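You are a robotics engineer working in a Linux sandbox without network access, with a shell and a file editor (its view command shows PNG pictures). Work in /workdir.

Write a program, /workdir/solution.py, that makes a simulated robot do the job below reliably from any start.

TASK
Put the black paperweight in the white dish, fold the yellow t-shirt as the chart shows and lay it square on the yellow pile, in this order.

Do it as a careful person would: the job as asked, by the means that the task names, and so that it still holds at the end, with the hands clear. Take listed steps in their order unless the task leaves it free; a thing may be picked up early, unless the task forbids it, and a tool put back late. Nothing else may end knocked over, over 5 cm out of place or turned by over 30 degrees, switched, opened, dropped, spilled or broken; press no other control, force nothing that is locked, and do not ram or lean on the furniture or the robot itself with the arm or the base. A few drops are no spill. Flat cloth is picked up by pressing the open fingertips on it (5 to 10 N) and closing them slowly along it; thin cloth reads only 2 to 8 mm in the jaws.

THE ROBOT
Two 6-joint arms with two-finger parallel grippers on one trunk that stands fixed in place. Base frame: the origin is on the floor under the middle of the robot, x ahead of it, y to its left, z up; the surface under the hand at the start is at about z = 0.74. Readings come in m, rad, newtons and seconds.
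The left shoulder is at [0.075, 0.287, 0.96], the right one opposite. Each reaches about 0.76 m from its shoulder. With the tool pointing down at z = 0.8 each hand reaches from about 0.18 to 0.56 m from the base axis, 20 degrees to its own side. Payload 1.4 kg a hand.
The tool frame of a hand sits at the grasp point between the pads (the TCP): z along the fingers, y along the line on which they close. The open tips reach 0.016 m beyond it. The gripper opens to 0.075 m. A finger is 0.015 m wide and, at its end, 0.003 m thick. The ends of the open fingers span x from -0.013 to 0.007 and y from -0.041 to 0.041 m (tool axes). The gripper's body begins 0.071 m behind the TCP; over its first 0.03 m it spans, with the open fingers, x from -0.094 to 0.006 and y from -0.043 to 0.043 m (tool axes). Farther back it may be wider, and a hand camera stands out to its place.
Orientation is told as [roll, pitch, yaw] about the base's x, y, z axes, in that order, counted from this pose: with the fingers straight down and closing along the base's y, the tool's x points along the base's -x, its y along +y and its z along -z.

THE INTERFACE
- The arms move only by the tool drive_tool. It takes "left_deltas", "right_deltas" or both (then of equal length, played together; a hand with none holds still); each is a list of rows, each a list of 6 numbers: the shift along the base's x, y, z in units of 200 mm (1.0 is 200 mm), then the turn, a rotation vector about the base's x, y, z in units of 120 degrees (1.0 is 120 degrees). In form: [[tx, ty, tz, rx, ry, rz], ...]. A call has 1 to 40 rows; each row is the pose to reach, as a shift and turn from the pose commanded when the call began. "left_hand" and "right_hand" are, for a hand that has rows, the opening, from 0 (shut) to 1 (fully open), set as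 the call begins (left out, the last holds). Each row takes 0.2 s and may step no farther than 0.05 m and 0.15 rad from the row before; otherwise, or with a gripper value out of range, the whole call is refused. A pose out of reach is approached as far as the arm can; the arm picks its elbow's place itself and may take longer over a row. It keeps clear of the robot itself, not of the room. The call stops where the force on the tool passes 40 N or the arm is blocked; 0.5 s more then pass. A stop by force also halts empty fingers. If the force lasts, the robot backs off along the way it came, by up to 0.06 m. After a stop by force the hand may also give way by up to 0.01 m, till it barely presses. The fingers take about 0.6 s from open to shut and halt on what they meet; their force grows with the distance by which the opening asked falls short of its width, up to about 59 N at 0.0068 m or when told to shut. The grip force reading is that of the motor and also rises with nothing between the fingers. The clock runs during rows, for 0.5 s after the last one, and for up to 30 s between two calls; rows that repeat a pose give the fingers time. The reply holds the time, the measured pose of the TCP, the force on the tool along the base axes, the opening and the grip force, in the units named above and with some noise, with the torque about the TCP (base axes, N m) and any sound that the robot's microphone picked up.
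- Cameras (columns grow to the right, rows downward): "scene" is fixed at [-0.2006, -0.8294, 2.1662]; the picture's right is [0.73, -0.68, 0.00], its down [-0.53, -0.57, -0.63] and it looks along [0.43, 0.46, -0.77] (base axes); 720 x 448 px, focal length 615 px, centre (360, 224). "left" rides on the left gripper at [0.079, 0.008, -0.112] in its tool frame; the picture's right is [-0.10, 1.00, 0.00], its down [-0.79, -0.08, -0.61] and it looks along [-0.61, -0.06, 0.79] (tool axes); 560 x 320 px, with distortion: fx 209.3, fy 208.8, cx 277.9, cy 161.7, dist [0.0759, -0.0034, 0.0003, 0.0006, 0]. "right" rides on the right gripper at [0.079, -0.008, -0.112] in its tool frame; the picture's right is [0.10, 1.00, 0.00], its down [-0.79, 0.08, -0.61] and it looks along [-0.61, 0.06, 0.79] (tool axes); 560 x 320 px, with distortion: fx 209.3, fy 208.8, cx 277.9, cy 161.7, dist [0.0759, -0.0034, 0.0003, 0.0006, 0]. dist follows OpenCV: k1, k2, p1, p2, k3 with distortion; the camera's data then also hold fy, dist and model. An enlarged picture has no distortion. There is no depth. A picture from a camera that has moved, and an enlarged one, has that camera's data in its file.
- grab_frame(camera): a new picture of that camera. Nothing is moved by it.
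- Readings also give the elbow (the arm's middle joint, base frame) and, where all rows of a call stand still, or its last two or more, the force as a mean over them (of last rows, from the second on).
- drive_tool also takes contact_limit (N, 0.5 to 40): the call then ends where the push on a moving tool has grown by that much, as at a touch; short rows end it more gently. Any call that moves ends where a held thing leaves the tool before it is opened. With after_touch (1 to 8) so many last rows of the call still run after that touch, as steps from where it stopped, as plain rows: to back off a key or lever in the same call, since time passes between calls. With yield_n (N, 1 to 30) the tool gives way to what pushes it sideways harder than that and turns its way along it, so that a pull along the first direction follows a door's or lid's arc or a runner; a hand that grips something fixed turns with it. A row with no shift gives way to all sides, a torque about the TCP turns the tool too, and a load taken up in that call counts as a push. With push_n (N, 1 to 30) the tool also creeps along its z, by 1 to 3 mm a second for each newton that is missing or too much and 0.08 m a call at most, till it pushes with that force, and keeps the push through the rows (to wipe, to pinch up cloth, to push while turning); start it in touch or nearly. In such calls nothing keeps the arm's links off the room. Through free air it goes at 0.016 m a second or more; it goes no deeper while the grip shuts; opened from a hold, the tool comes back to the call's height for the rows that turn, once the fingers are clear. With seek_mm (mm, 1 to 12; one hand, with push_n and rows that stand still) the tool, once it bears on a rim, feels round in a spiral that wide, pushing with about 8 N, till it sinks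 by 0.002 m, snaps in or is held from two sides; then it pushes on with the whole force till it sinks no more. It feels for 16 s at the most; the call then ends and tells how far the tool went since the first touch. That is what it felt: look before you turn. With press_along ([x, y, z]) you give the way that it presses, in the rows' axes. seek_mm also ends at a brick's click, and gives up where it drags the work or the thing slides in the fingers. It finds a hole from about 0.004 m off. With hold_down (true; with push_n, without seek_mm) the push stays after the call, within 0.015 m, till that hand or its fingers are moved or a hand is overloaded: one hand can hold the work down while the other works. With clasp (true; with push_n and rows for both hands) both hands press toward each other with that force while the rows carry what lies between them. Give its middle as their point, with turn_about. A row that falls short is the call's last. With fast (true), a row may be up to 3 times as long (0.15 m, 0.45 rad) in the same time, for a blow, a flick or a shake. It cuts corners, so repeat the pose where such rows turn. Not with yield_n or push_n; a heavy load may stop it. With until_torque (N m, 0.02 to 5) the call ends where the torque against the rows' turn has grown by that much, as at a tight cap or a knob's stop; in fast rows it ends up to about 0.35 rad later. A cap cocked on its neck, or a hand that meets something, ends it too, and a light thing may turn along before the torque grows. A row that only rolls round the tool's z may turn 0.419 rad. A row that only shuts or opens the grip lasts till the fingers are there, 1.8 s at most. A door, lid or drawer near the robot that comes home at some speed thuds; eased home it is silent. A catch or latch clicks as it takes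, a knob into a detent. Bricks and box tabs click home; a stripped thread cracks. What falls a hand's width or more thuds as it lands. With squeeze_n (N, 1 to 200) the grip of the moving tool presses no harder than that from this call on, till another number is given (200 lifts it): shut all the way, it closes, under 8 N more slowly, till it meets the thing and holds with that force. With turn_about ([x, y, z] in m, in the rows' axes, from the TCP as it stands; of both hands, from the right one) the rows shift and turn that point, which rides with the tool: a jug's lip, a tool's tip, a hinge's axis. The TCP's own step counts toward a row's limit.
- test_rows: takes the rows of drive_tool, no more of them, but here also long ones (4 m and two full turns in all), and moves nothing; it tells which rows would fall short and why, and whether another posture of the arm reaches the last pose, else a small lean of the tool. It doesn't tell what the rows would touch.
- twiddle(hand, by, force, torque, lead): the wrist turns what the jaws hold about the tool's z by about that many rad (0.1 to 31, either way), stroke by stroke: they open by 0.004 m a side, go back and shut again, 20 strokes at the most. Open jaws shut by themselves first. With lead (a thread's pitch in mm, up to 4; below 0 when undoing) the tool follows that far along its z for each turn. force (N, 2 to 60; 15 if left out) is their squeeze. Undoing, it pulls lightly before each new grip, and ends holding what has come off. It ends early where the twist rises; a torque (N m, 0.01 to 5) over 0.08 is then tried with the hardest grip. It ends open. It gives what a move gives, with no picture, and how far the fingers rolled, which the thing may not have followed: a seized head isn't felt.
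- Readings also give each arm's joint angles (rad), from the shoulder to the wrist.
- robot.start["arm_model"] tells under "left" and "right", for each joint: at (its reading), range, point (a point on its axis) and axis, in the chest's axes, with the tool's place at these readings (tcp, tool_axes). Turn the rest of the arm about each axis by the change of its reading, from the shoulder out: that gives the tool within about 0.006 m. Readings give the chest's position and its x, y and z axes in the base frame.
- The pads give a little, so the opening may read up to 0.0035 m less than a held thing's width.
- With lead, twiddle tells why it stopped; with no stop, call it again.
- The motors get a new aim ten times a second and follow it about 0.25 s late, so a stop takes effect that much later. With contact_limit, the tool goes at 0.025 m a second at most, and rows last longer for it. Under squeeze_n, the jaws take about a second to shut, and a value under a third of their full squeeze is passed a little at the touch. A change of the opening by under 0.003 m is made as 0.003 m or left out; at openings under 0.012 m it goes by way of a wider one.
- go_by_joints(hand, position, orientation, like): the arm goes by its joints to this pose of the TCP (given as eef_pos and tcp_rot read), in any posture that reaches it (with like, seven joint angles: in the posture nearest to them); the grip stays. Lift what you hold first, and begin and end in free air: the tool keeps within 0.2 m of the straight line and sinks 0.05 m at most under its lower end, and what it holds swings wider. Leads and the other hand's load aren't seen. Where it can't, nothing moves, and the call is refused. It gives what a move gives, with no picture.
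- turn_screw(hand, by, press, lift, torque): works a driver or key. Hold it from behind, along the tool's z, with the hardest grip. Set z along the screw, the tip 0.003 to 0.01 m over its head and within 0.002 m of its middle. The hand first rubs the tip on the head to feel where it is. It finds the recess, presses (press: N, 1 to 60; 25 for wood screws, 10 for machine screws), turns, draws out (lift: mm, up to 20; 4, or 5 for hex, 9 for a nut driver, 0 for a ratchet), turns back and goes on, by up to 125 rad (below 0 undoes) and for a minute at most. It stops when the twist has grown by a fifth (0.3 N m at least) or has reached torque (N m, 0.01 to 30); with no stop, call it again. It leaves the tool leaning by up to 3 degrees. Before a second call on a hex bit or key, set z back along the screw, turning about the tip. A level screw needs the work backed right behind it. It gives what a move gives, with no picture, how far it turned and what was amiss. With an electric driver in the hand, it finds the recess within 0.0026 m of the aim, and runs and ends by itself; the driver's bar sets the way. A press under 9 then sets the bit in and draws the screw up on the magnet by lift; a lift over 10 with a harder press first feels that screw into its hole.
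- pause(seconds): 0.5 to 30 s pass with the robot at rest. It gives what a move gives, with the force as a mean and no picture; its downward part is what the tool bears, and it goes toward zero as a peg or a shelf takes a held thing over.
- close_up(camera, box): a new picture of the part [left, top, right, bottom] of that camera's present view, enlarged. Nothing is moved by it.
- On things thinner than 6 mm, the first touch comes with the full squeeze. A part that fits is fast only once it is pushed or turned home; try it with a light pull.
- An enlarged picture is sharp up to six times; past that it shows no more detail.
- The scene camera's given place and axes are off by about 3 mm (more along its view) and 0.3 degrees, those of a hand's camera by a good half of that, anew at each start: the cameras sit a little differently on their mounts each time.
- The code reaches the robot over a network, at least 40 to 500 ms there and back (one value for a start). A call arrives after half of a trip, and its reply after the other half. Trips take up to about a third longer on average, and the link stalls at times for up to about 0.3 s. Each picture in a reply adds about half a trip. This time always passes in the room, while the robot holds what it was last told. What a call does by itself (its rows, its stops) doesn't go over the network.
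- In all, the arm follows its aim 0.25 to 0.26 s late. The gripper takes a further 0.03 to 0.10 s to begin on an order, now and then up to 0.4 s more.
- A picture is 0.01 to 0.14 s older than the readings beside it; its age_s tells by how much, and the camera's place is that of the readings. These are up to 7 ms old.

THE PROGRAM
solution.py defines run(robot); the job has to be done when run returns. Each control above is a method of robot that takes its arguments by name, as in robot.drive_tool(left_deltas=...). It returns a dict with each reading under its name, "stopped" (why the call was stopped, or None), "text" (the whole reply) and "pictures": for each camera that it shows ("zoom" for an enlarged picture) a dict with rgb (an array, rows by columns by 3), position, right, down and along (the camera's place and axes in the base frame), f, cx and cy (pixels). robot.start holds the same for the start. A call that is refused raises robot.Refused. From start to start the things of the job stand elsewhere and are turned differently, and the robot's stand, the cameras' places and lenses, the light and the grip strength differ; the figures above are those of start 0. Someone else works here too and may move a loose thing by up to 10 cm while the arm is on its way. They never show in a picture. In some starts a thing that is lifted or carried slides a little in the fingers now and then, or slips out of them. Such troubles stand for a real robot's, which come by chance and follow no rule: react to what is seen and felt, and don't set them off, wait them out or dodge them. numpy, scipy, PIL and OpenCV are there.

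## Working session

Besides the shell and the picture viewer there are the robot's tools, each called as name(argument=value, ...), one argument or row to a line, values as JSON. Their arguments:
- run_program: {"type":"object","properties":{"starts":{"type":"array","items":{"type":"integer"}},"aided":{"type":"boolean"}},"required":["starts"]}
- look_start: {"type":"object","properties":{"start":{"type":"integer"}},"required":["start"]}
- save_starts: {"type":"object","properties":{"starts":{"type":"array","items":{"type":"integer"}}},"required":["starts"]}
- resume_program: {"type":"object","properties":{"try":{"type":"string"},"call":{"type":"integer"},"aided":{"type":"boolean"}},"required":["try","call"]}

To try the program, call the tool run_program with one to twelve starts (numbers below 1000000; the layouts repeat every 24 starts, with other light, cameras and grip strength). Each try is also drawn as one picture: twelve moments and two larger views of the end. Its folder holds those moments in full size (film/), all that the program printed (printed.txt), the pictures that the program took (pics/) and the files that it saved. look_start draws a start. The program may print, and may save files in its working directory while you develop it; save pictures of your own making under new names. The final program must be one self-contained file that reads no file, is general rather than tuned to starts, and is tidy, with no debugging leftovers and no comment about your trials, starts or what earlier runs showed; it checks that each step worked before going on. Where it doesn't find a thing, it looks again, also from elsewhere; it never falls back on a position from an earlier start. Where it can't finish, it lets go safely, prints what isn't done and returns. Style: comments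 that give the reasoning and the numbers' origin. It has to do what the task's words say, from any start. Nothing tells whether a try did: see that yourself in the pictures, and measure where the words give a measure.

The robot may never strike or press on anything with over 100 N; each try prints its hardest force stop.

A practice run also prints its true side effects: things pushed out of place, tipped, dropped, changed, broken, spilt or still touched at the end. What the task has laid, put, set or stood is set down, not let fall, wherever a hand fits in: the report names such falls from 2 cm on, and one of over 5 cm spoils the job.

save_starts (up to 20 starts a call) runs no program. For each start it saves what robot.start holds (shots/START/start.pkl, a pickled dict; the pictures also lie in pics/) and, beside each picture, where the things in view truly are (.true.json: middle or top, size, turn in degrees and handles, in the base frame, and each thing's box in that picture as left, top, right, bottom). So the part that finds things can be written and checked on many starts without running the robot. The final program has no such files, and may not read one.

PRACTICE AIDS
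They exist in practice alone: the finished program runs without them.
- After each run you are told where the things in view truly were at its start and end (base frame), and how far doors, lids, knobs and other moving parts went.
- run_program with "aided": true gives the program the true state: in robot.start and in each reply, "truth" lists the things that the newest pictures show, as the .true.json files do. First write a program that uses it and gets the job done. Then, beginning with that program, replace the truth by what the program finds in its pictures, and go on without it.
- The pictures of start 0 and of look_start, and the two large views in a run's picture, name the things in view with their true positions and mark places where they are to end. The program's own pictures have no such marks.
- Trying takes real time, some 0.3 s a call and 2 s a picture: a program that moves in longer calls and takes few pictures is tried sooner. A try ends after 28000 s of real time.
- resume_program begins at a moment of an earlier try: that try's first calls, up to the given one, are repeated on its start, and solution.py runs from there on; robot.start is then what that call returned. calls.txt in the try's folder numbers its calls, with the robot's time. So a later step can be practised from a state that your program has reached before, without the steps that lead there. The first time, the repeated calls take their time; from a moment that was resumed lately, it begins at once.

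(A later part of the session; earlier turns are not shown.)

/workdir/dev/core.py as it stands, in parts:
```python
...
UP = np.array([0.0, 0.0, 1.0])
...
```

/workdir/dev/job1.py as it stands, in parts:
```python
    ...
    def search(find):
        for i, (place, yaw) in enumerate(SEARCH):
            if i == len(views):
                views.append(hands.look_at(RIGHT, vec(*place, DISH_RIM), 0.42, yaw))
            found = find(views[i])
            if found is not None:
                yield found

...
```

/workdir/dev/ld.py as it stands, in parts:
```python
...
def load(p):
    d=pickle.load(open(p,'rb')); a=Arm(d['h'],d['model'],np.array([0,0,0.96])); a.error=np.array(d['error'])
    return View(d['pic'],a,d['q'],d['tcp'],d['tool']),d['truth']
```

```bash
cd /workdir; cat > /tmp/f1.py <<'EOF'
import glob,re,numpy as np
for p in sorted(glob.glob('/workdir/runs/0[5-7]*_start*/log.txt')):
    if p[14:17] not in ('054','060','071','072','073'): continue
    s=open(p).read()
    if 'MARK spun' not in s: continue
    s=s[s.index('MARK spun'):]
    A=[]
    for m in re.finditer(r'\] press (.*)\n(?:.*\n)*?.*?\] pinch (.*)',s):
        pr,pi=m[1],m[2]
        o=re.findall(r'o=([\d.]+)',pi); e=[x.split() for x in re.findall(r'e=\[(.*?)\]',pi)]; z=[x.split() for x in re.findall(r'e=\[(.*?)\]',pr)]
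        A.append(f"{o[0]}/{o[1]} lag {e[0][0]}/{e[1][0]} z {z[0][2]}/{z[1][2]}")
    v=re.search(r'VERDICT laid.*neck \[(.*?)\].*own (\[\[.*?\], \[.*?\]).*top (\d+)',s)
    if len(A)>1 or '--all' in __import__('sys').argv: print(p[14:-8],' | '.join(A),'=>',v and (v[1].replace('.',''),v[2],v[3]))
EOF
python3 /tmp/f1.py; echo; python3 /tmp/f1.py --all | grep -v '|' | awk '{print $2,$4,$6}' | tr '\n' ';'
```

```text
054_start72 6.7/5.7 lag 11/10 z 5/5 | 6.2/6.0 lag 11/11 z 6/4 => ('102 -13', '[[72, 65], [65, -47]', '33')
054_start75 8.3/5.7 lag 10/10 z 5/4 | 6.5/5.7 lag 12/10 z 5/3 => ('109  -1', '[[60, 52], [62, -84]', '36')
054_start78 4.8/6.7 lag 10/8 z 6/4 | 4.3/6.7 lag 11/9 z 5/3 | 5.7/6.2 lag 14/9 z 6/3 => ('111  -7', '[[71, 47], [53, -50]', '39')
054_start80 7.2/5.5 lag 13/12 z 5/5 | 6.9/5.7 lag 13/14 z 6/5 => ('109   6', '[[79, 74], [68, -44]', '36')
060_start103 7.6/5.3 lag 11/10 z 7/4 | 8.0/5.9 lag 10/10 z 6/4 => ('98  9', '[[54, 67], [91, -21]', '34')
060_start104 6.8/5.5 lag 11/11 z 5/4 | 5.7/6.4 lag 15/11 z 5/4 => ('107  -7', '[[72, 39], [76, -32]', '44')
060_start105 5.3/6.8 lag 9/12 z 5/3 | 6.1/6.7 lag 13/12 z 5/4 => ('107   6', '[[79, 49], [53, -50]', '39')
060_start106 5.9/5.6 lag 12/12 z 8/4 | 5.9/5.6 lag 14/10 z 8/4 => ('111   1', '[[86, 44], [68, -61]', '39')
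071_start39 5.7/6.6 lag 13/12 z 8/5 | 5.7/6.0 lag 13/12 z 8/4 => ('106  -2', '[[83, 105], [75, -64]', '34')
071_start41 6.7/5.8 lag 11/11 z 5/3 | 7.5/6.4 lag 13/9 z 6/3 => ('101 -10', '[[64, 34], [42, -39]', '41')
071_start42 7.5/5.5 lag 10/12 z 5/2 | 6.4/5.5 lag 9/9 z 5/2 => ('107 -25', '[[62, 62], [68, -62]', '39')
072_start120 5.7/6.0 lag 7/11 z 6/4 | 5.0/5.0 lag 8/9 z 5/4 | 5.5/3.7 lag 11/9 z 5/4 => ('110  27', '[[93, 46], [78, -63]', '34')
072_start124 5.6/5.4 lag 6/13 z 6/6 | 6.1/6.2 lag 13/12 z 6/6 => ('101   4', '[[75, 37], [58, -47]', '41')
072_start125 4.0/6.8 lag 5/8 z 7/4 | 6.5/6.1 lag 11/9 z 6/3 => ('101   9', '[[79, 42], [46, -45]', '39')
072_start127 6.6/5.7 lag 10/10 z 7/5 | 6.9/5.4 lag 12/12 z 7/4 => ('101  14', '[[70, 59], [70, -54]', '34')
072_start39 7.2/5.8 lag 12/12 z 8/5 | 6.2/6.0 lag 10/13 z 8/4 => ('99  9', '[[88, 60], [82, -45]', '35')
073_start61 5.7/6.1 lag 12/11 z 7/4 | 6.1/6.1 lag 12/10 z 7/4 => ('95  7', '[[65, 47], [71, -54]', '34')
073_start63 7.0/5.2 lag 10/11 z 7/4 | 4.8/3.0 lag 9/14 z 7/4 | 6.3/1.9 lag 12/13 z 7/4 => ('115  51', '[[92, 88], [104, -97]', '37')
073_start64 7.0/5.7 lag 10/13 z 6/5 | 8.1/5.9 lag 13/11 z 6/4 => ('104  -4', '[[28, 56], [61, -53]', '37')
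073_start66 5.2/6.3 lag 9/12 z 5/4 | 5.4/5.8 lag 11/10 z 6/3 => ('100  11', '[[76, 50], [53, -37]', '44')
073_start68 5.6/6.6 lag 11/11 z 7/2 | 5.9/6.3 lag 12/12 z 6/3 => ('109 -27', '[[93, 69], [39, -59]', '36')
073_start69 5.8/7.5 lag 10/11 z 7/3 | 6.5/5.8 lag 11/11 z 6/3 => ('99  7', '[[63, 63], [65, -47]', '33')

6.6/6.9 8/10 5/4;6.5/6.7 13/12 7/5;7.2/6.6 9/12 6/4;6.4/6.2 10/11 8/4;6.8/6.8 14/11 6/5;6.1/6.8 12/13 6/3;7.5/6.6 13/10 8/3;6.8/6.6 11/11 7/3;7.6/7.6 12/14 5/7;8.2/6.3 12/10 8/4;6.3/6.9 9/10 7/3;6.7/6.4 13/14 7/4;6.6/7.4 13/10 7/4;7.6/6.3 10/11 4/4;6.6/7.5 11/11 6/4;7.0/7.4 10/10 5/4;5.9/7.4 14/10 6/4;5.9/5.9 13/10 7/4;6.6/6.6 17/12 6/6;7.2/6.5 11/9 5/5;7.6/6.5 11/10 6/2;5.9/6.5 11/12 6/3;6.6/6.8 8/9 5/2;7.4/5.9 13/12 6/5;6.6/6.4 13/12 5/5;6.8/6.8 8/11 4/3;7.1/6.7 4/10 8/5;6.1/6.5 9/11 6/3;6.1/6.1 10/11 7/4;5.9/6.8 9/12 7/4;7.4/6.7 9/10 7/4;6.1/6.1 11/11 6/5;6.4/6.7 10/12 6/3;6.5/6.1 11/11 6/3;7.9/6.3 11/13 6/6;7.3/6.6 10/12 6/3;6.7/6.1 9/11 5/4;7.0/7.4 11/9 5/4;
```

```bash
cd /workdir; python3 - <<'EOF'
import cv2,glob,numpy as np
ims=[cv2.imread(f'/workdir/runs/073_start63/{n}_pk.png') for n in (113,118,132,143)]
cv2.imwrite('/tmp/pk63.png',cv2.resize(np.hstack(ims),None,fx=1.5,fy=1.5))
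EOF
```

```text
(no output)
```

View /tmp/pk63.png

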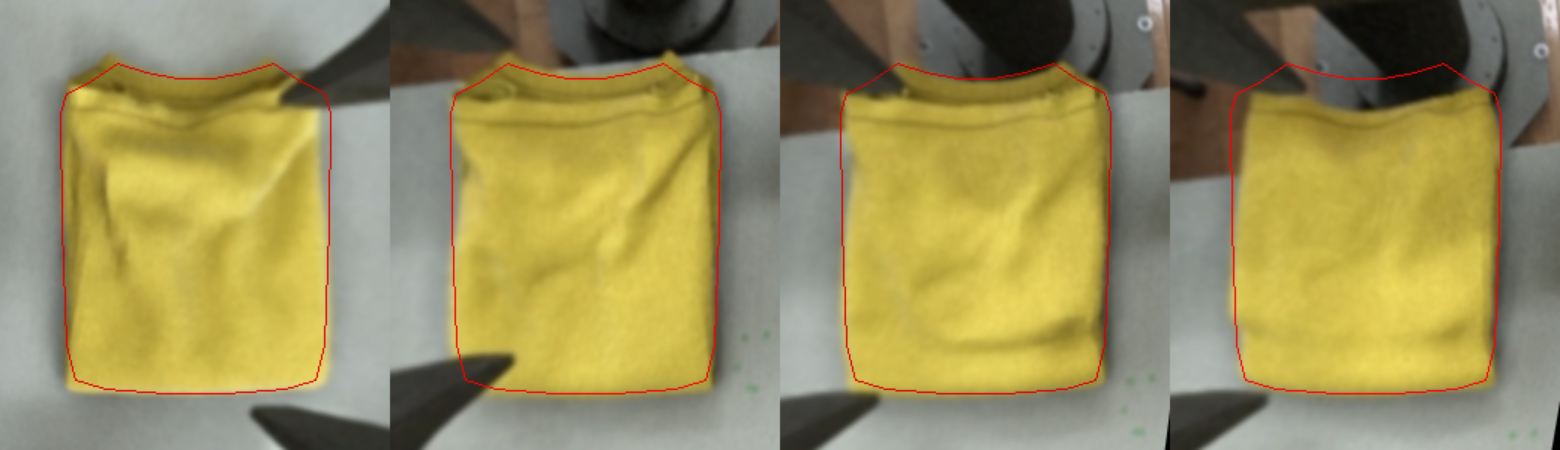

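```bash
cd /workdir; sed -n '/MARK sides/,/VERDICT end/p' runs/073_start68/log.txt | sed 's/  */ /g; s/\. / /g; s/\.\]/]/g' | grep -v 'FAR\|roll\|\] hem\|\] low' | cut -c1-200; echo; grep -h '!!' runs/073_start66/log.txt; sed -n '/MARK sides/,/MARK strip/p' runs/073_start66/log.txt | cut -c1-200
```

```text
MARK sides call 78
 strip [83 84 84 85 86 88 92 94] [89 nan 85 86 85 86 85 86] [172 nan 169 171 171 174 177 181] 1.0 -0.001
 neck [434 4]
[82] wiped t=172 w=905 l [0.659 0.057 0.791] e=[ 0 0 -6] 1d F=[ 0 0 -1] o=74.5
 strip [69 71 72 74 75 76 79 80] [100 nan 98 99 99 100 99 100] [170 nan 170 173 174 176 178 180] 1.0 0.012
 neck [436 3]
 TS neck [0.681 0.054 0.742] own [[0.267, -0.049], [0.255, 0.097], [0.605, -0.014], [0.594, 0.107]] top 0.769
MARK strip call 85
 hem left -0.001 0.084
 hem right -0.001 0.066
[91] press t=189 w=1012 l [0.259 0.082 0.747] e=[-1 2 -1] 0d F=[-1 2 14] o=31.5 | r [ 0.267 -0.039 0.747] e=[-1 -2 -1] 1d F=[ 1 -2 12] o=31.8
[93] pinch t=192 w=1098 l [0.275 0.078 0.748] e=[ 0 -3 1] 1d F=[-4 1 12] o=5.3 | r [ 0.28 -0.035 0.746] e=[-5 0 -1] 2d F=[-4 -2 10] o=3.8
 lead -0.0001 neck 0.0031
 collar [447 3] 1.1 1.0
 collar [434 2] 0.4 1.0
 TS neck [0.584 0.042 0.742] own [[0.571, -0.021], [0.558, 0.106], [0.51, -0.026], [0.5, 0.096]] top 0.785
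 package [85 88 88 89] [94 89 86 88] fold [-5 1 -4] 0.94 6.4
MARK pack call 107
[110] wiped t=235 w=1736 l [0.354 0.022 0.794] e=[ 4 2 -1] 1d F=[ 0 0 -2] o=74.9
 package [89 87 90 89] [86 87 89 89] fold [1 6 6] 0.87 178.4
 pile [ 0.325 -0.387] 2.4 1.0
MARK pile call 115
MARK spun call 115
[119] press t=260 w=1799 l [0.473 0.079 0.755] e=[1 1 7] 1d F=[-2 1 10] o=55.6 | r [ 0.471 -0.05 0.749] e=[-1 -1 2] 1d F=[ 1 1 10] o=56.0
[121] pinch t=263 w=1864 l [0.443 0.076 0.752] e=[11 -3 5] 2d F=[3 0 6] o=5.6 | r [ 0.443 -0.044 0.748] e=[11 3 2] 3d F=[3 1 7] o=6.6
 package [87 86 89 89] [86 86 88 90] fold [-4 1 1] 0.94 180.0
[130] press t=285 w=1969 l [0.438 0.086 0.754] e=[1 2 6] 1d F=[ 1 0 12] o=55.6 | r [ 0.438 -0.042 0.749] e=[-1 0 3] 0d F=[-1 0 10] o=56.3
[132] pinch t=288 w=2038 l [0.409 0.082 0.752] e=[12 -2 4] 3d F=[3 0 7] o=5.9 | r [ 0.411 -0.039 0.748] e=[12 4 2] 3d F=[3 2 6] o=6.3
[133] carry t=292 w=2102 l [0.349 0.087 0.998] e=[ 0 0 -1] 0d F=[ 0 0 -1] o=5.9 | r [ 0.349 -0.043 0.994] e=[ 0 0 -1] 1d F=[ 1 0 -2] o=6.3
OWN 256 [[-39, 54, 79], [-47, -63, 88], [3, -9, 51]] v 80 -87
 twist 20 0 20.0
 twist 20 0 -0.0
 twist 10 0 2.5
 twist 20 0 -0.0
 twist 10 0 -9.081793175234637
 twist 10 0 -19.10193870414359
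[135] carry t=297 w=2173 l [ 0.44 -0.318 0.994] e=[-2 0 -5] 1d F=[-3 7 -1] o=4.9 | r [ 0.447 -0.446 0.984] e=[ 0 0 -11] 2d F=[-1 2 0] o=5.9
OWN 249 [[-2, 54, 57], [-23, -59, 69], [30, -17, 54]] v 78 -105
[137] carry t=305 w=2292 l [ 0.232 -0.332 0.82 ] e=[10 -5 10] 3d F=[-3 7 2] o=3.8 | r [ 0.244 -0.453 0.808] e=[ 3 1 -1] 1d F=[ 0 -1 2] o=5.9
OWN 74 [[177, 68, 46], [120, -60, 62], [191, -29, 43]] v 91 -107
VERDICT laid corners [[-113, -76], [84, -113], [103, 91], [-98, 74]] neck [109 -27] own [[93, 69], [39, -59], [43, 38], [75, -39]] top 36
MARK laid call 141
 print [ 0 -17]
[146] wiped t=323 w=2363 r [ 0.336 -0.374 0.847] e=[ 2 0 -1] 1d F=[ 0 0 -2] o=74.9
VERDICT nudged corners [[-111, -77], [87, -110], [103, 95], [-99, 77]] neck [111 -23] own [[93, 69], [41, -58], [44, 38], [77, -37]] top 36
 print [ 0 -12]
[151] wiped t=332 w=2384 r [ 0.336 -0.379 0.848] e=[ 2 -1 0] 1d F=[ 0 0 -1] o=74.9
VERDICT nudged corners [[-111, -77], [87, -110], [103, 95], [-99, 77]] neck [111 -23] own [[93, 69], [41, -58], [44, 38], [78, -37]] top 36
 over [-2 -3 -2 -2 -3 -2 -1 1 4] [ 1 2 4 8 14 21 24 22 nan]
[156] tuck t=347 w=2411 r [ 0.37 -0.494 0.839] e=[ 1 1 -3] 0d F=[ 1 0 -2] o=0.0
VERDICT tucked corners [[-112, -78], [92, -105], [103, 96], [-99, 77]] neck [111 -23] own [[93, 70], [41, -55], [44, 38], [78, -36]] top 39
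 T [ 0.529 -0.396 0.756] [ 0.531 -0.391 0.748] [ 0.32 -0.388 0.771]
 over [-2 -2 -2 -2 -2 -2 -1 3 4] [ 1 3 4 7 12 16 17 16 15]
[161] tuck t=357 w=2434 r [ 0.37 -0.494 0.84 ] e=[ 1 1 -2] 0d F=[ 0 1 -1] o=0.0
VERDICT tucked corners [[-111, -79], [93, -103], [103, 96], [-99, 77]] neck [111 -23] own [[93, 70], [40, -53], [44, 38], [78, -36]] top 41
 T [ 0.529 -0.396 0.756] [ 0.531 -0.391 0.748] [ 0.32 -0.388 0.771]
 over [-3 -3 -2 -3 -3 -3 -1 2 3] [ 2 3 4 7 11 16 19 17 15]
 ends [ 0 -1 -4 -0 6 8] print [ 2 -11]
VERDICT end corners [[-111, -79], [93, -103], [103, 96], [-99, 77]] neck [111 -23] own [[93, 70], [40, -53], [44, 38], [78, -36]] top 41

   !![95] right hand out of reach, approached as far as the arm can: row 5 (row 5: the arm would meet the robot's body; short by 0.011 m and 0.0 rad)
   !![107] right hand out of reach, approached as far as the arm can: row 4 (row 4: the arm would meet the robot's body; short by 0.005 m and 0.0 rad)
MARK sides call 88
    strip [88. 87. 85. 83. 85. 86. 88. 89.] [86. 84. 86. 85. 85. 84. 84. 83.] [174. 171. 171. 169. 169. 170. 172. 172.] 1.0 0.003
    neck [427.   1.]
    TS neck [0.661 0.143 0.742] own [[0.243, 0.074], [0.244, 0.201], [0.579, 0.076], [0.576, 0.173]] top 0.767
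MARK strip call 91
```

```bash
cd /workdir; cat > /tmp/f2.py <<'EOF'
import glob,re,json,numpy as np
X=[];N=[]
for p in sorted(glob.glob('/workdir/runs/0[5-7]*_start*/log.txt')):
    if p[14:17] not in ('054','060','071','072','073'): continue
    s=open(p).read()
    if 'VERDICT laid' not in s: continue
    c=json.load(open(p[:-7]+'cal.json'))
    nk=float(re.findall(r'neck \[\s*[\d.]+\s+(-?[\d.]+)\s*\]\n',s[:s.index('MARK strip')])[-1])
    t=s[s.index('MARK spun'):]
    own=[eval(x) for x in re.findall(r'OWN\s+\d+ (\[\[.*\]\])',t)]
    v=re.search(r'VERDICT laid corners (\[\[.*?\]\]) neck \[\s*(\S+)\s+(\S+)\s*\]',t); C=np.array(eval(v[1]))
    o=[float(x) for x in re.findall(r'o=([\d.]+)',re.findall(r'\] pinch (.*)',t)[-1])]
    ve=re.search(r'VERDICT end corners (\[\[.*?\]\]) neck \[\s*(\S+)\s+(\S+)\s*\]',t)
    X.append([*np.array(c['pile'][:2])*1e3,c['pile'][2],nk,own[0][2][1],own[1][2][1],own[2][2][1],float(v[3]),(C[0,1]+C[3,1])/2,(C[1,1]+C[2,1])/2,o[0]-o[1],float(v[2]),float(ve[3]) if ve else np.nan,float(ve[2]) if ve else np.nan]); N.append(p[14:-8])
X=np.array(X); np.set_printoptions(precision=2,suppress=True,linewidth=200)
names='px py yaw neck0 up over down laid foldv shv dopen necku endv endu'.split()
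print(names); print(np.nanmean(X,0)); print(np.nanstd(X,0))
ok=np.array([n not in('073_start63','072_start120') for n in N]); Y=X[ok]
for tgt in 'laid','foldv','up','over':
    print(tgt,{n:round(np.corrcoef(Y[:,i],Y[:,names.index(tgt)])[0,1],2) for i,n in enumerate(names[:12])})
for cols in (['py'],['px','py','yaw'],['px','py','yaw','neck0'],['over'],['over','py','px'],['up','py','px','yaw']):
    A=np.c_[np.ones(len(Y)),Y[:,[names.index(c) for c in cols]]-Y[:,[names.index(c) for c in cols]].mean(0)]; y=Y[:,7]; c=np.linalg.lstsq(A,y,rcond=None)[0]; print(cols,c,(y-A@c).std().round(1))
EOF
python3 /tmp/f2.py
```

```text
['px', 'py', 'yaw', 'neck0', 'up', 'over', 'down', 'laid', 'foldv', 'shv', 'dopen', 'necku', 'endv', 'endu']
[ 356.13 -289.48    1.57    3.5    -2.23   -0.12    0.47    0.72    0.76    3.09    0.33  102.75    1.17  103.42]
[40.29 31.96  3.47  3.45  8.22  9.63 13.06 12.96  5.07  8.46  0.96  6.35  9.58  5.29]
laid {'px': np.float64(0.33), 'py': np.float64(0.31), 'yaw': np.float64(-0.09), 'neck0': np.float64(-0.29), 'up': np.float64(0.57), 'over': np.float64(0.74), 'down': np.float64(0.91), 'laid': np.float64(1.0), 'foldv': np.float64(0.39), 'shv': np.float64(0.89), 'dopen': np.float64(0.16), 'necku': np.float64(-0.15)}
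foldv {'px': np.float64(0.35), 'py': np.float64(0.15), 'yaw': np.float64(-0.37), 'neck0': np.float64(-0.17), 'up': np.float64(0.08), 'over': np.float64(0.44), 'down': np.float64(0.2), 'laid': np.float64(0.39), 'foldv': np.float64(1.0), 'shv': np.float64(0.25), 'dopen': np.float64(-0.05), 'necku': np.float64(0.18)}
up {'px': np.float64(0.07), 'py': np.float64(-0.25), 'yaw': np.float64(0.27), 'neck0': np.float64(-0.34), 'up': np.float64(1.0), 'over': np.float64(0.66), 'down': np.float64(0.69), 'laid': np.float64(0.57), 'foldv': np.float64(0.08), 'shv': np.float64(0.48), 'dopen': np.float64(0.19), 'necku': np.float64(-0.1)}
over {'px': np.float64(0.44), 'py': np.float64(0.18), 'yaw': np.float64(-0.04), 'neck0': np.float64(-0.49), 'up': np.float64(0.66), 'over': np.float64(1.0), 'down': np.float64(0.68), 'laid': np.float64(0.74), 'foldv': np.float64(0.44), 'shv': np.float64(0.58), 'dopen': np.float64(0.06), 'necku': np.float64(0.04)}
['py'] [-0.6  0.1] 10.3
['px', 'py', 'yaw'] [-0.6   0.07  0.07 -0.03] 10.0
['px', 'py', 'yaw', 'neck0'] [-0.6   0.04  0.1  -0.04 -0.99] 9.5
['over'] [-0.6   0.86] 7.3
['over', 'py', 'px'] [-0.6   0.85  0.07 -0.02] 7.0
['up', 'py', 'px', 'yaw'] [-0.6   1.01  0.14  0.03 -0.55] 7.0
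```

```bash
cd /workdir; cat > /tmp/f3.py <<'EOF'
import glob,re,json,numpy as np,itertools
X=[];N=[]
def es(l): return np.array([[float(a) for a in x.split()] for x in re.findall(r'e=\[(.*?)\]',l)])
def arr(s): return np.array([float(x) for x in s.split()])
for p in sorted(glob.glob('/workdir/runs/0[5-7]*_start*/log.txt')):
    if p[14:17] not in ('054','060','071','072','073') or p[14:-8] in('073_start63','072_start120'): continue
    s=open(p).read()
    if 'VERDICT laid' not in s: continue
    c=json.load(open(p[:-7]+'cal.json')); d={}
    d['px'],d['py'],d['yaw']=c['pile'][0]*1e3,c['pile'][1]*1e3,c['pile'][2]
    d['neck0']=float(re.findall(r'neck \[\s*[\d.]+\s+(-?[\d.]+)\s*\]\n',s[:s.index('MARK strip')])[-1])
    t=s[s.index('MARK spun'):s.index('VERDICT laid')]
    own=[eval(x) for x in re.findall(r'OWN\s+\d+ (\[\[.*\]\])',t)]
    v=re.search(r'VERDICT laid corners (\[\[.*?\]\]) neck \[\s*(\S+)\s+(\S+)\s*\]',s); C=np.array(eval(v[1]))
    pl=re.findall(r'\] pinch (.*)',t)[-1]; o=[float(x) for x in re.findall(r'o=([\d.]+)',pl)]
    d['dopen']=o[0]-o[1]; e=es(pl); d['pinch_dx'],d['pinch_dy'],d['pinch_dz']=e[0]-e[1]
    e=es(re.findall(r'\] press (.*)',t)[-1]); d['press_dx'],_,d['press_dz']=e[0]-e[1]
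    cs=re.findall(r'\] carry (.*)',t)
    for n,l in zip(('up','ov','dn'),cs):
        e=es(l); d[n+'_dx'],_,d[n+'_dz']=e[0]-e[1]; d[n+'_y']=e[:,1].mean()
    m=re.findall(r'package \[(.*?)\] \[(.*?)\] fold \[(.*?)\] \S+ (\S+)',s[:s.index('VERDICT laid')])[-1]
    L,R,F=arr(m[0]),arr(m[1]),arr(m[2]); ok=np.isfinite(L+R); sl=np.polyfit(np.arange(-80,80,40)[ok],(L-R)[ok]/2,1)[0]
    d['foldslope']=np.nan_to_num(F[2]-F[0]-sl*110); d['pkyaw']=(float(m[3])%360)-180; d['slope']=sl*110
    d['lead']=float(re.search(r'lead (\S+)',s)[1])*1e3
    err=c['error']; d['twist']=float('twist' in t)
    hm=re.findall(r'TS neck \[(.*?)\]',s)
    d.update(UP=own[0][2][1],OVER=own[1][2][1],DOWN=own[2][2][1],LAID=float(v[3]),SHV=(C[1,1]+C[2,1])/2,NU=float(v[2]))
    X.append(d); N.append(p[14:-8])
K=list(X[0]); Y=np.array([[d[k] for k in K] for d in X]); np.set_printoptions(precision=2,suppress=True,linewidth=200)
F=[k for k in K if k.islower()]
print({k:(round(Y[:,i].mean(),1),round(Y[:,i].std(),1)) for i,k in enumerate(K)}.__repr__().replace('np.float64',''))
def fit(cols,y):
    A=np.c_[np.ones(len(Y)),Y[:,[K.index(c) for c in cols]]-Y[:,[K.index(c) for c in cols]].mean(0)]; c=np.linalg.lstsq(A,y,rcond=None)[0]; H=np.einsum('ij,ji->i',A,np.linalg.pinv(A)); return np.sqrt(np.mean(((y-A@c)/(1-H))**2)),c
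for name,y in (('UP',Y[:,K.index('UP')]),('LAID',Y[:,K.index('LAID')]),('LAID-UP',Y[:,K.index('LAID')]-Y[:,K.index('UP')]),('NU',Y[:,K.index('NU')])):
    print(name,y.std().round(1),{k:float(round(np.corrcoef(Y[:,K.index(k)],y)[0,1],2)) for k in F if abs(np.corrcoef(Y[:,K.index(k)],y)[0,1])>0.25})
    for n in 1,2,3,4:
        r=sorted((fit(cols,y)[0],cols) for cols in itertools.combinations(F,n))[0]; print('  ',round(r[0],1),r[1],fit(r[1],y)[1])
EOF
python3 /tmp/f3.py
```

```text
{'px': ((354.2), (39.6)), 'py': ((-290.1), (32.3)), 'yaw': ((1.7), (3.5)), 'neck0': ((3.7), (3.2)), 'dopen': ((0.2), (0.8)), 'pinch_dx': ((0.3), (2.2)), 'pinch_dy': ((-5.1), (2.0)), 'pinch_dz': ((1.9), (1.4)), 'press_dx': ((0.2), (2.2)), 'press_dz': ((2.3), (1.4)), 'up_dx': ((-0.8), (2.2)), 'up_dz': ((-0.8), (1.7)), 'up_y': ((0.8), (0.9)), 'ov_dx': ((0.7), (2.4)), 'ov_dz': ((5.0), (3.4)), 'ov_y': ((0.0), (1.1)), 'dn_dx': ((5.7), (3.2)), 'dn_dz': ((3.3), (4.4)), 'dn_y': ((-0.6), (1.4)), 'foldslope': ((4.3), (3.7)), 'pkyaw': ((-0.7), (4.1)), 'slope': ((-1.7), (2.3)), 'lead': ((-1.7), (2.1)), 'twist': ((0.2), (0.4)), 'UP': ((-2.8), (7.7)), 'OVER': ((-0.7), (9.3)), 'DOWN': ((-1.0), (10.6)), 'LAID': ((-0.6), (10.8)), 'SHV': ((2.5), (8.1)), 'NU': ((102.4), (6.2))}
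UP 7.7 {'py': -0.25, 'yaw': 0.27, 'neck0': -0.34, 'pinch_dz': -0.45, 'press_dz': -0.37, 'up_dx': 0.28, 'pkyaw': 0.31}
   7.1 ('pinch_dz',) [-2.84 -2.51]
   6.9 ('pinch_dz', 'lead') [-2.84 -2.58 -0.94]
   6.8 ('py', 'pinch_dz', 'lead') [-2.84 -0.06 -2.3  -1.15]
   6.7 ('py', 'pinch_dz', 'press_dz', 'lead') [-2.84 -0.05 -1.78 -1.2  -1.21]
LAID 10.8 {'px': 0.33, 'py': 0.31, 'neck0': -0.29, 'lead': -0.37, 'twist': -0.28}
   10.4 ('lead',) [-0.6  -1.87]
   10.2 ('py', 'neck0') [-0.6   0.12 -1.14]
   10.1 ('px', 'dopen', 'lead') [-0.6   0.08  3.71 -1.41]
   10.0 ('px', 'dopen', 'dn_y', 'lead') [-0.6   0.07  3.46  1.46 -1.5 ]
LAID-UP 9.0 {'px': 0.33, 'py': 0.59, 'yaw': -0.33, 'press_dz': 0.35, 'up_dz': -0.38, 'ov_y': 0.27, 'dn_dz': -0.31, 'dn_y': 0.3, 'pkyaw': -0.41, 'twist': -0.52}
   7.6 ('py',) [2.24 0.16]
   7.4 ('py', 'press_dz') [2.24 0.15 1.44]
   7.2 ('py', 'up_dz', 'ov_dz') [ 2.24  0.13 -1.68  0.78]
   7.1 ('py', 'press_dz', 'up_dz', 'ov_dz') [ 2.24  0.11  1.39 -1.76  0.7 ]
NU 6.2 {'yaw': -0.31, 'dopen': -0.29, 'pinch_dz': 0.28, 'press_dz': 0.38, 'ov_y': 0.31, 'dn_dx': -0.26, 'dn_dz': -0.42}
   5.9 ('dn_dz',) [102.41  -0.58]
   5.5 ('py', 'dn_dz') [102.41  -0.07  -0.81]
   5.0 ('py', 'press_dz', 'dn_dz') [102.41  -0.09   1.77  -0.75]
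   4.7 ('py', 'press_dz', 'ov_dx', 'dn_dz') [102.41  -0.08   1.56  -0.66  -0.84]
```

```bash
cd /workdir; cat dev/job4.py
```

```text
# ---------------------------------------------------------------------------- over, onto the pile

PACKAGE_HEIGHTS = TABLE + 0.008, TABLE + 0.016


def locate_package(hands, package):
    """The frame of the shirt with its hem up, which has the outline of those on the pile."""
    stations = np.arange(-0.08, 0.08, 0.04)
    for v in 0, -0.03, 0.03:
        view = view_of(hands, package, 0, v)
        seen = rough_place(PILE, view, PACKAGE_HEIGHTS, package.yaw + np.arange(-35, 36, 5), package.origin, 0.1)
        seen, share = refit(PILE, seen, [view], everywhere, (0.02, 0.012, 0.008), PACKAGE_HEIGHTS)
        # The fit clings to one side of a shirt that is wider or narrower than the outline.
        edges = Edges([view], PACKAGE_HEIGHTS)
        fold = edges.beyond(seen, FOLD, 0, 180, length=0.12, gate=0.025)
        left, right = (side_edge(edges, seen, side, stations) for side in (1, -1))
        both = np.isfinite(left + right)
        dbg('package',(left*1e3).round(),(right*1e3).round(),'fold',(np.array([edges.beyond(seen,FOLD,w,180,gate=0.025) for w in (-0.055,0,0.055)])*1e3).round(),round(share,2),round(seen.yaw,1)); hands.top('pk',[view],seen,u=(-0.15,0.15),v=(-0.13,0.13),z=0.012,marks=[PILE.corners])  #D
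        if share > 0.45 and np.isfinite(fold) and both.sum() > 2:
            slope, middle = np.polyfit(stations[both], (left - right)[both] / 2, 1)
            return Frame(*seen(-fold, middle)[:2], seen.yaw + np.degrees(slope))
    raise Trouble("the shirt was not found with its hem folded up")


def view_of_pile(hands, pile):
    return hands.look_at(RIGHT, pile(0, -0.02, 0.035), 0.39, pile.yaw + 90, -12)


def locate_pile(hands, near):
    """The pile, from straight above. If it is not near there any more, it is sought."""
    for pile in chain([near], piles(right_side(hands))):
        for _ in range(3):
            pile, before = find_pile(view_of_pile(hands, pile), pile.origin, 0.13), pile
            if pile is None:
                break
            if np.linalg.norm(pile.origin - before.origin) < 0.02:
                return pile
    raise Trouble("the pile was not found")


def turn_left_to_make(package, pile):
    """How far the shirt has to be turned clockwise to lie the other way than the pile."""
    return (package.yaw - pile.yaw - 90) % 360 - 90


def spin(hands, package, pile):
    """Turns the folded shirt half round on the table, under the left hand's open fingertips.
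    Tipped over from there toward the robot, it lies the same way as the pile."""
    # Its corners sweep a circle that has to clear the pile and the table's edge. It ends
    # nearer, where the wrists can bend back over its far end.
    spot = vec(0.39, max(0.02, pile.origin[1] + 0.27), TABLE + 0.005)
    end = spot - (0.04, 0, 0)
    for _ in range(3):
        start, turn = package(0, 0, 0.005), turn_left_to_make(package, pile)
        # The cloth lags the fingers by about 7 degrees.
        turn += 7 * np.sign(turn)
        middle = (hands.arm[LEFT].bearing(start) + hands.arm[LEFT].bearing(end)) / 2
        places = list(np.linspace(start, spot, 4)) + [spot, spot, end]
        path = [hands.leaning(LEFT, place, tool_axes(middle + (0.5 - share) * turn))
                for place, share in zip(places, np.linspace(0, 1, 7))]
        wipe(hands, {LEFT: path}, FULL_OPENING, 3)
        package = locate_package(hands, Frame(*end[:2], pile.yaw + 180))
        if abs(turn_left_to_make(package, pile)) < 12 and np.linalg.norm(package.origin - end) < 0.03:
            return package
    raise Trouble("the folded shirt could not be turned round")


# Heading and tilt of each hand on the fold. The left one has far to reach to the pile.
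FOLD_GRIP = {LEFT: (-90, 35), RIGHT: (72, 25)}
# Its more slanting fingers hold more of the cloth's length free, so it leads (along, up).
FOLD_LEAD = vec(0.0075, 0.002)


def near_stand(x):
    """The lean (degrees) that keeps a wrist ahead of the robot's stand with the tips at x."""
    return np.clip((0.24 - x) * 500, 0, 22)


def fold_poses(hands, frame, u, height, spread, pull, toe):
    """Both hands on the fold, which they pull this way (along u, up), with their tips
    swung inward by toe (degrees). To reach farther both lean about the fold itself."""
    # Any other turn twists the cloth, so only a far pile gets a twist, or a nearer place.
    for twist, nearer in (0, 0), (10, 0), (20, 0), (10, 0.02), (10, 0.04), (20, 0.06):
        tips = side_by_side(frame, u - nearer, height, spread, FOLD_LEAD, pull)
        turns = {LEFT: lean(frame.yaw - 90, toe + twist),
                 RIGHT: rotation(-np.radians(twist) * UP) @ lean(frame.yaw + 90, toe)}
        for more in np.arange(-near_stand(tips[LEFT][0]), 76, 2.5):
            poses = {hand: Pose(tips[hand], lean(frame.yaw, more) @ turns[hand] @ tool_axes(frame.yaw + yaw, tilt))
                     for hand, (yaw, tilt) in FOLD_GRIP.items()}
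            if all(hands.arm[hand].reaches(pose) for hand, pose in poses.items()):
                if twist: dbg('twist',twist,nearer,more)  #D
                return poses
    raise OutOfReach("the pile is out of reach")


def take_fold(hands, package):
    """Pinches the fold with both hands. Returns a frame on it that points away from the collar."""
    opening = 0.056
    # All the layers read 0.006 m or more. With less, a folded-in side may swing out.
    for least in 0.0058, 0.005, 0:
        edge = Frame(*package(FOLD, 0)[:2], (package.yaw % 360) - 180)
        # The outer finger comes down 0.016 m clear of the fold. On top of it, it would take
        # less of the lower half than the other hand does, and that half would hang askew.
        places = {hand: edge(0.016 - opening / 2, side * 0.07, 0.003) for hand, side in SIDE.items()}
        grips = {hand: touching(hands.level(hand, places[hand], edge.yaw + yaw, tilt))
                 for hand, (yaw, tilt) in FOLD_GRIP.items()}
        hands.travel({hand: raised(grip, 0.08) for hand, grip in grips.items()}, opening=opening)
        # The folded shirt is about 0.016 m thick: 18 degrees across the opening.
        if pinch(hands, grips, -edge.u, opening, tip_over=18, lag=0.012) and min(map(hands.opening, SIDE)) > least:
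            return edge
        let_go(hands, SIDE, 0.02 * edge.u, opening)
        hands.park(RIGHT)
        package = locate_package(hands, package)
    raise Trouble("the fold could not be pinched")


# The fold's ways, up from the table and down onto the pile: along, up and toe. Hanging, the
# folded-in sides flare out toward their free ends, and fingers toed inward hold them together.
# It hangs 0.205 m long. The collar comes down just past the pile's end and is drawn onto it
# as the fold swings back round it, which keeps both halves stretched.
WAY_UP = (-0.05, 0.06, 5), (-0.09, 0.15, 10), (-0.1, OVER_PILE + 0.215, 10)
WAY_DOWN = np.array([(0.13, 0.215, 10), (0.13, 0.195, 10), (0.09, 0.18, 10), (0.04, 0.145, 10), (-0.01, 0.1, 7),
                     (-0.05, 0.055, 3), (-0.083, 0.028, 0)]) + (0, OVER_PILE, 0)


def forward_drift(pile):
    """The soft arms lay the shirt the farther forward, the farther they reach ahead and to
    the right. The shares are measured, from the middle of their reach."""
    return np.clip((pile.origin[:2] - (0.35, -0.28)) @ (0.05, -0.12), -0.01, 0.01)


def turn_onto_pile(hands, package, pile):
    """Lifts the shirt by its fold, and lays it on the pile from the collar on."""
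    edge = take_fold(hands, package)
    # Pinching gathers the fold; 0.004 m more a side keeps it from sagging.
    spread = {hand: edge.local(hands.where(hand).tip)[1] + side * 0.004 for hand, side in SIDE.items()}

    def poses(frame, waypoints, plumb):
        return [fold_poses(hands, frame, u, height, spread, (u - plumb, height), toe) for u, height, toe in waypoints]

    carry_cloth(hands, poses(edge, WAY_UP, WAY_UP[-1][0]), speed=0.12, rest=1, tag='carry')  #T
    hands.own(edge)  #D
    # The gripped length unrolls over the last 0.02 m, as the fingers open.
    way = np.array([*WAY_DOWN, WAY_DOWN[-1] - (0.02, 0, 0)]) - (forward_drift(pile), 0, 0)
    # Even leant, the left wrist is too near the stand with the fold at an x under 0.205 m.
    way[-1, 0] = max(way[-1, 0], 0.205 - pile(0, spread[LEFT])[0])
    over, *down, open_at = poses(pile, way, way[0, 0])
    carry_cloth(hands, [over], speed=0.15, rest=1, tag='carry')  #T
    hands.own(pile)  #D
    carry_cloth(hands, down, speed=0.1, rest=1, tag='carry')  #T
    hands.own(pile)  #D
    hands.move(open_at, speed=0.06, opening=0.04)
    hands.shift(SIDE, 0.06 * UP, speed=0.15)


# The middle of the print on a shirt that lies square on the pile.
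PRINT = vec(-0.012, 0)


def print_offset(view, pile):
    """How far (u, v) the top shirt's print lies from its place; 0 if none is seen."""
    u, v = np.meshgrid(np.arange(-0.095, 0.08, 0.002), np.arange(-0.08, 0.081, 0.002), indexing="ij")
    printed = sample(view.yellow, view.pixels(pile(u[..., None], v[..., None], OVER_PILE + 0.028))) < YELLOW
    labels = cv2.connectedComponents(cv2.morphologyEx(np.uint8(printed), cv2.MORPH_OPEN, np.ones((3, 3))))[1]
    largest = labels == 1 + np.argmax(np.bincount(labels.ravel(), minlength=2)[1:])
    # The print covers over a quarter of this field.
    return vec(u[largest].mean(), v[largest].mean()) - PRINT if largest.mean() > 0.14 else np.zeros(2)


def centre_top_half(hands, pile):
    """Slides the upper half under the fingertips till its print is in place."""
    for _ in range(2):
        view = view_of_pile(hands, pile)
        offset = print_offset(view, pile)
        # Backward it does not slide: the collar hangs over the pile's end then.
        offset[0] = min(offset[0], 0)
        dbg('print',offset*1e3); hands.top('pile0',[view],pile,u=(-0.15,0.15),v=(-0.13,0.13),z=0.06,marks=[PILE.corners])  #D
        if (np.abs(offset) < (0.01, 0.008)).all():
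            break
        # It swings about the fold or rolls it, and follows the fingers by about half their way.
        places = [pile(*(0.01, 0) + share * offset, OVER_PILE + 0.016) for share in (1, -0.7)]
        wipe(hands, {RIGHT: [hands.leaning(RIGHT, place, tool_axes(pile.yaw + 70)) for place in places]}, FULL_OPENING, 2)
        hands.verdict('nudged')  #D


PILE_STATIONS = np.arange(-0.08, 0.081, 0.02)
TOP_SHIRT_HEIGHTS = PILE_TOP, PILE_TOP + 0.012


def past_sides(hands, pile):
    """For each side, how far the cloth reaches past the pile at each of the stations."""
    # Shut, the fingers hide only the neck.
    view = hands.look_at(RIGHT, pile(0, 0, OVER_PILE), 0.39, pile.yaw, -17, opening=0)
    edges = Edges([view], TOP_SHIRT_HEIGHTS)
    past = {side: np.array([edges.beyond(pile, u, side * 0.09, side * 90, 0.02, 0.07) for u in PILE_STATIONS])
            for side in (1, -1)}
    dbg('over',(past[1]*1e3).round(),(past[-1]*1e3).round()); hands.top('pile',[view],pile,u=(-0.15,0.15),v=(-0.13,0.13),z=0.06,marks=[PILE.corners])  #D
    if min(np.isfinite(values).sum() for values in past.values()) < 3:
        raise Trouble("the shirt was not seen on the pile")
    return past


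def tuck_in(hands, pile, side, u):
    """Pushes what sticks out at this side in, with the flat of the shut fingers. They rise
    under it as they near the pile, and pass 0.007 m over the pile's own top."""
    way = (0.135, -0.004), (0.103, -0.003), (0.095, 0.006), (0.078, 0.007), (0.11, 0.012), (0.11, 0.06)
    path = [hands.leaning(RIGHT, pile(u, side * v, OVER_PILE + height), tool_axes(pile.yaw)) for v, height in way]
    hands.travel({RIGHT: raised(path[0], 0.04)}, opening=0)
    hands.move({RIGHT: path}, speed=0.06, tag='tuck')  #T
    hands.verdict('tucked'); hands.things()  #D


def square_up(hands, pile):
    """Tidies the shirt on the pile. Returns how far it then reaches past the pile's outline."""
    centre_top_half(hands, pile)
    past = past_sides(hands, pile)
    for side in 1, -1:
        for _ in range(2):
            # The chart lets nothing stick out over 0.01 m.
            if np.nanmax(past[side]) < 0.009:
                break
            tuck_in(hands, pile, side, PILE_STATIONS[np.nanargmax(past[side])])
            past = past_sides(hands, pile)
    view = view_of_pile(hands, pile)
    edges = Edges([view], TOP_SHIRT_HEIGHTS)
    ends = [edges.beyond(pile, u, v, facing) for u, facing in ((FOLD, 180), (0.106, 0)) for v in (-0.05, 0, 0.05)]
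    dbg('ends',(np.array(ends)*1e3).round(),'print',print_offset(view,pile)*1e3); hands.top('pile2',[view],pile,u=(-0.15,0.15),v=(-0.13,0.13),z=0.06,marks=[PILE.corners])  #D
    return np.nanmax(np.r_[past[1], past[-1], ends])


def lay_on_pile(hands, package, pile):
    package = spin(hands, package, pile)
    hands.park(LEFT)
    pile = locate_pile(hands, pile)
    hands.mark('pile',pile); hands.mark('spun',package)  #D
    turn_onto_pile(hands, package, pile)
    hands.verdict('laid'); hands.mark('laid',pile)  #D
    hands.park(LEFT)
    past = square_up(hands, pile)
    hands.park(RIGHT); hands.verdict('end'); hands.side_cam(pile); hands.snap('laid',half=0.15)  #D
    # The chart allows 0.017 m, and the measure errs by up to 0.003 m.
    if past > 0.02:
        raise Trouble(f"the shirt reaches {past:.3f} m past the pile's edge")
```

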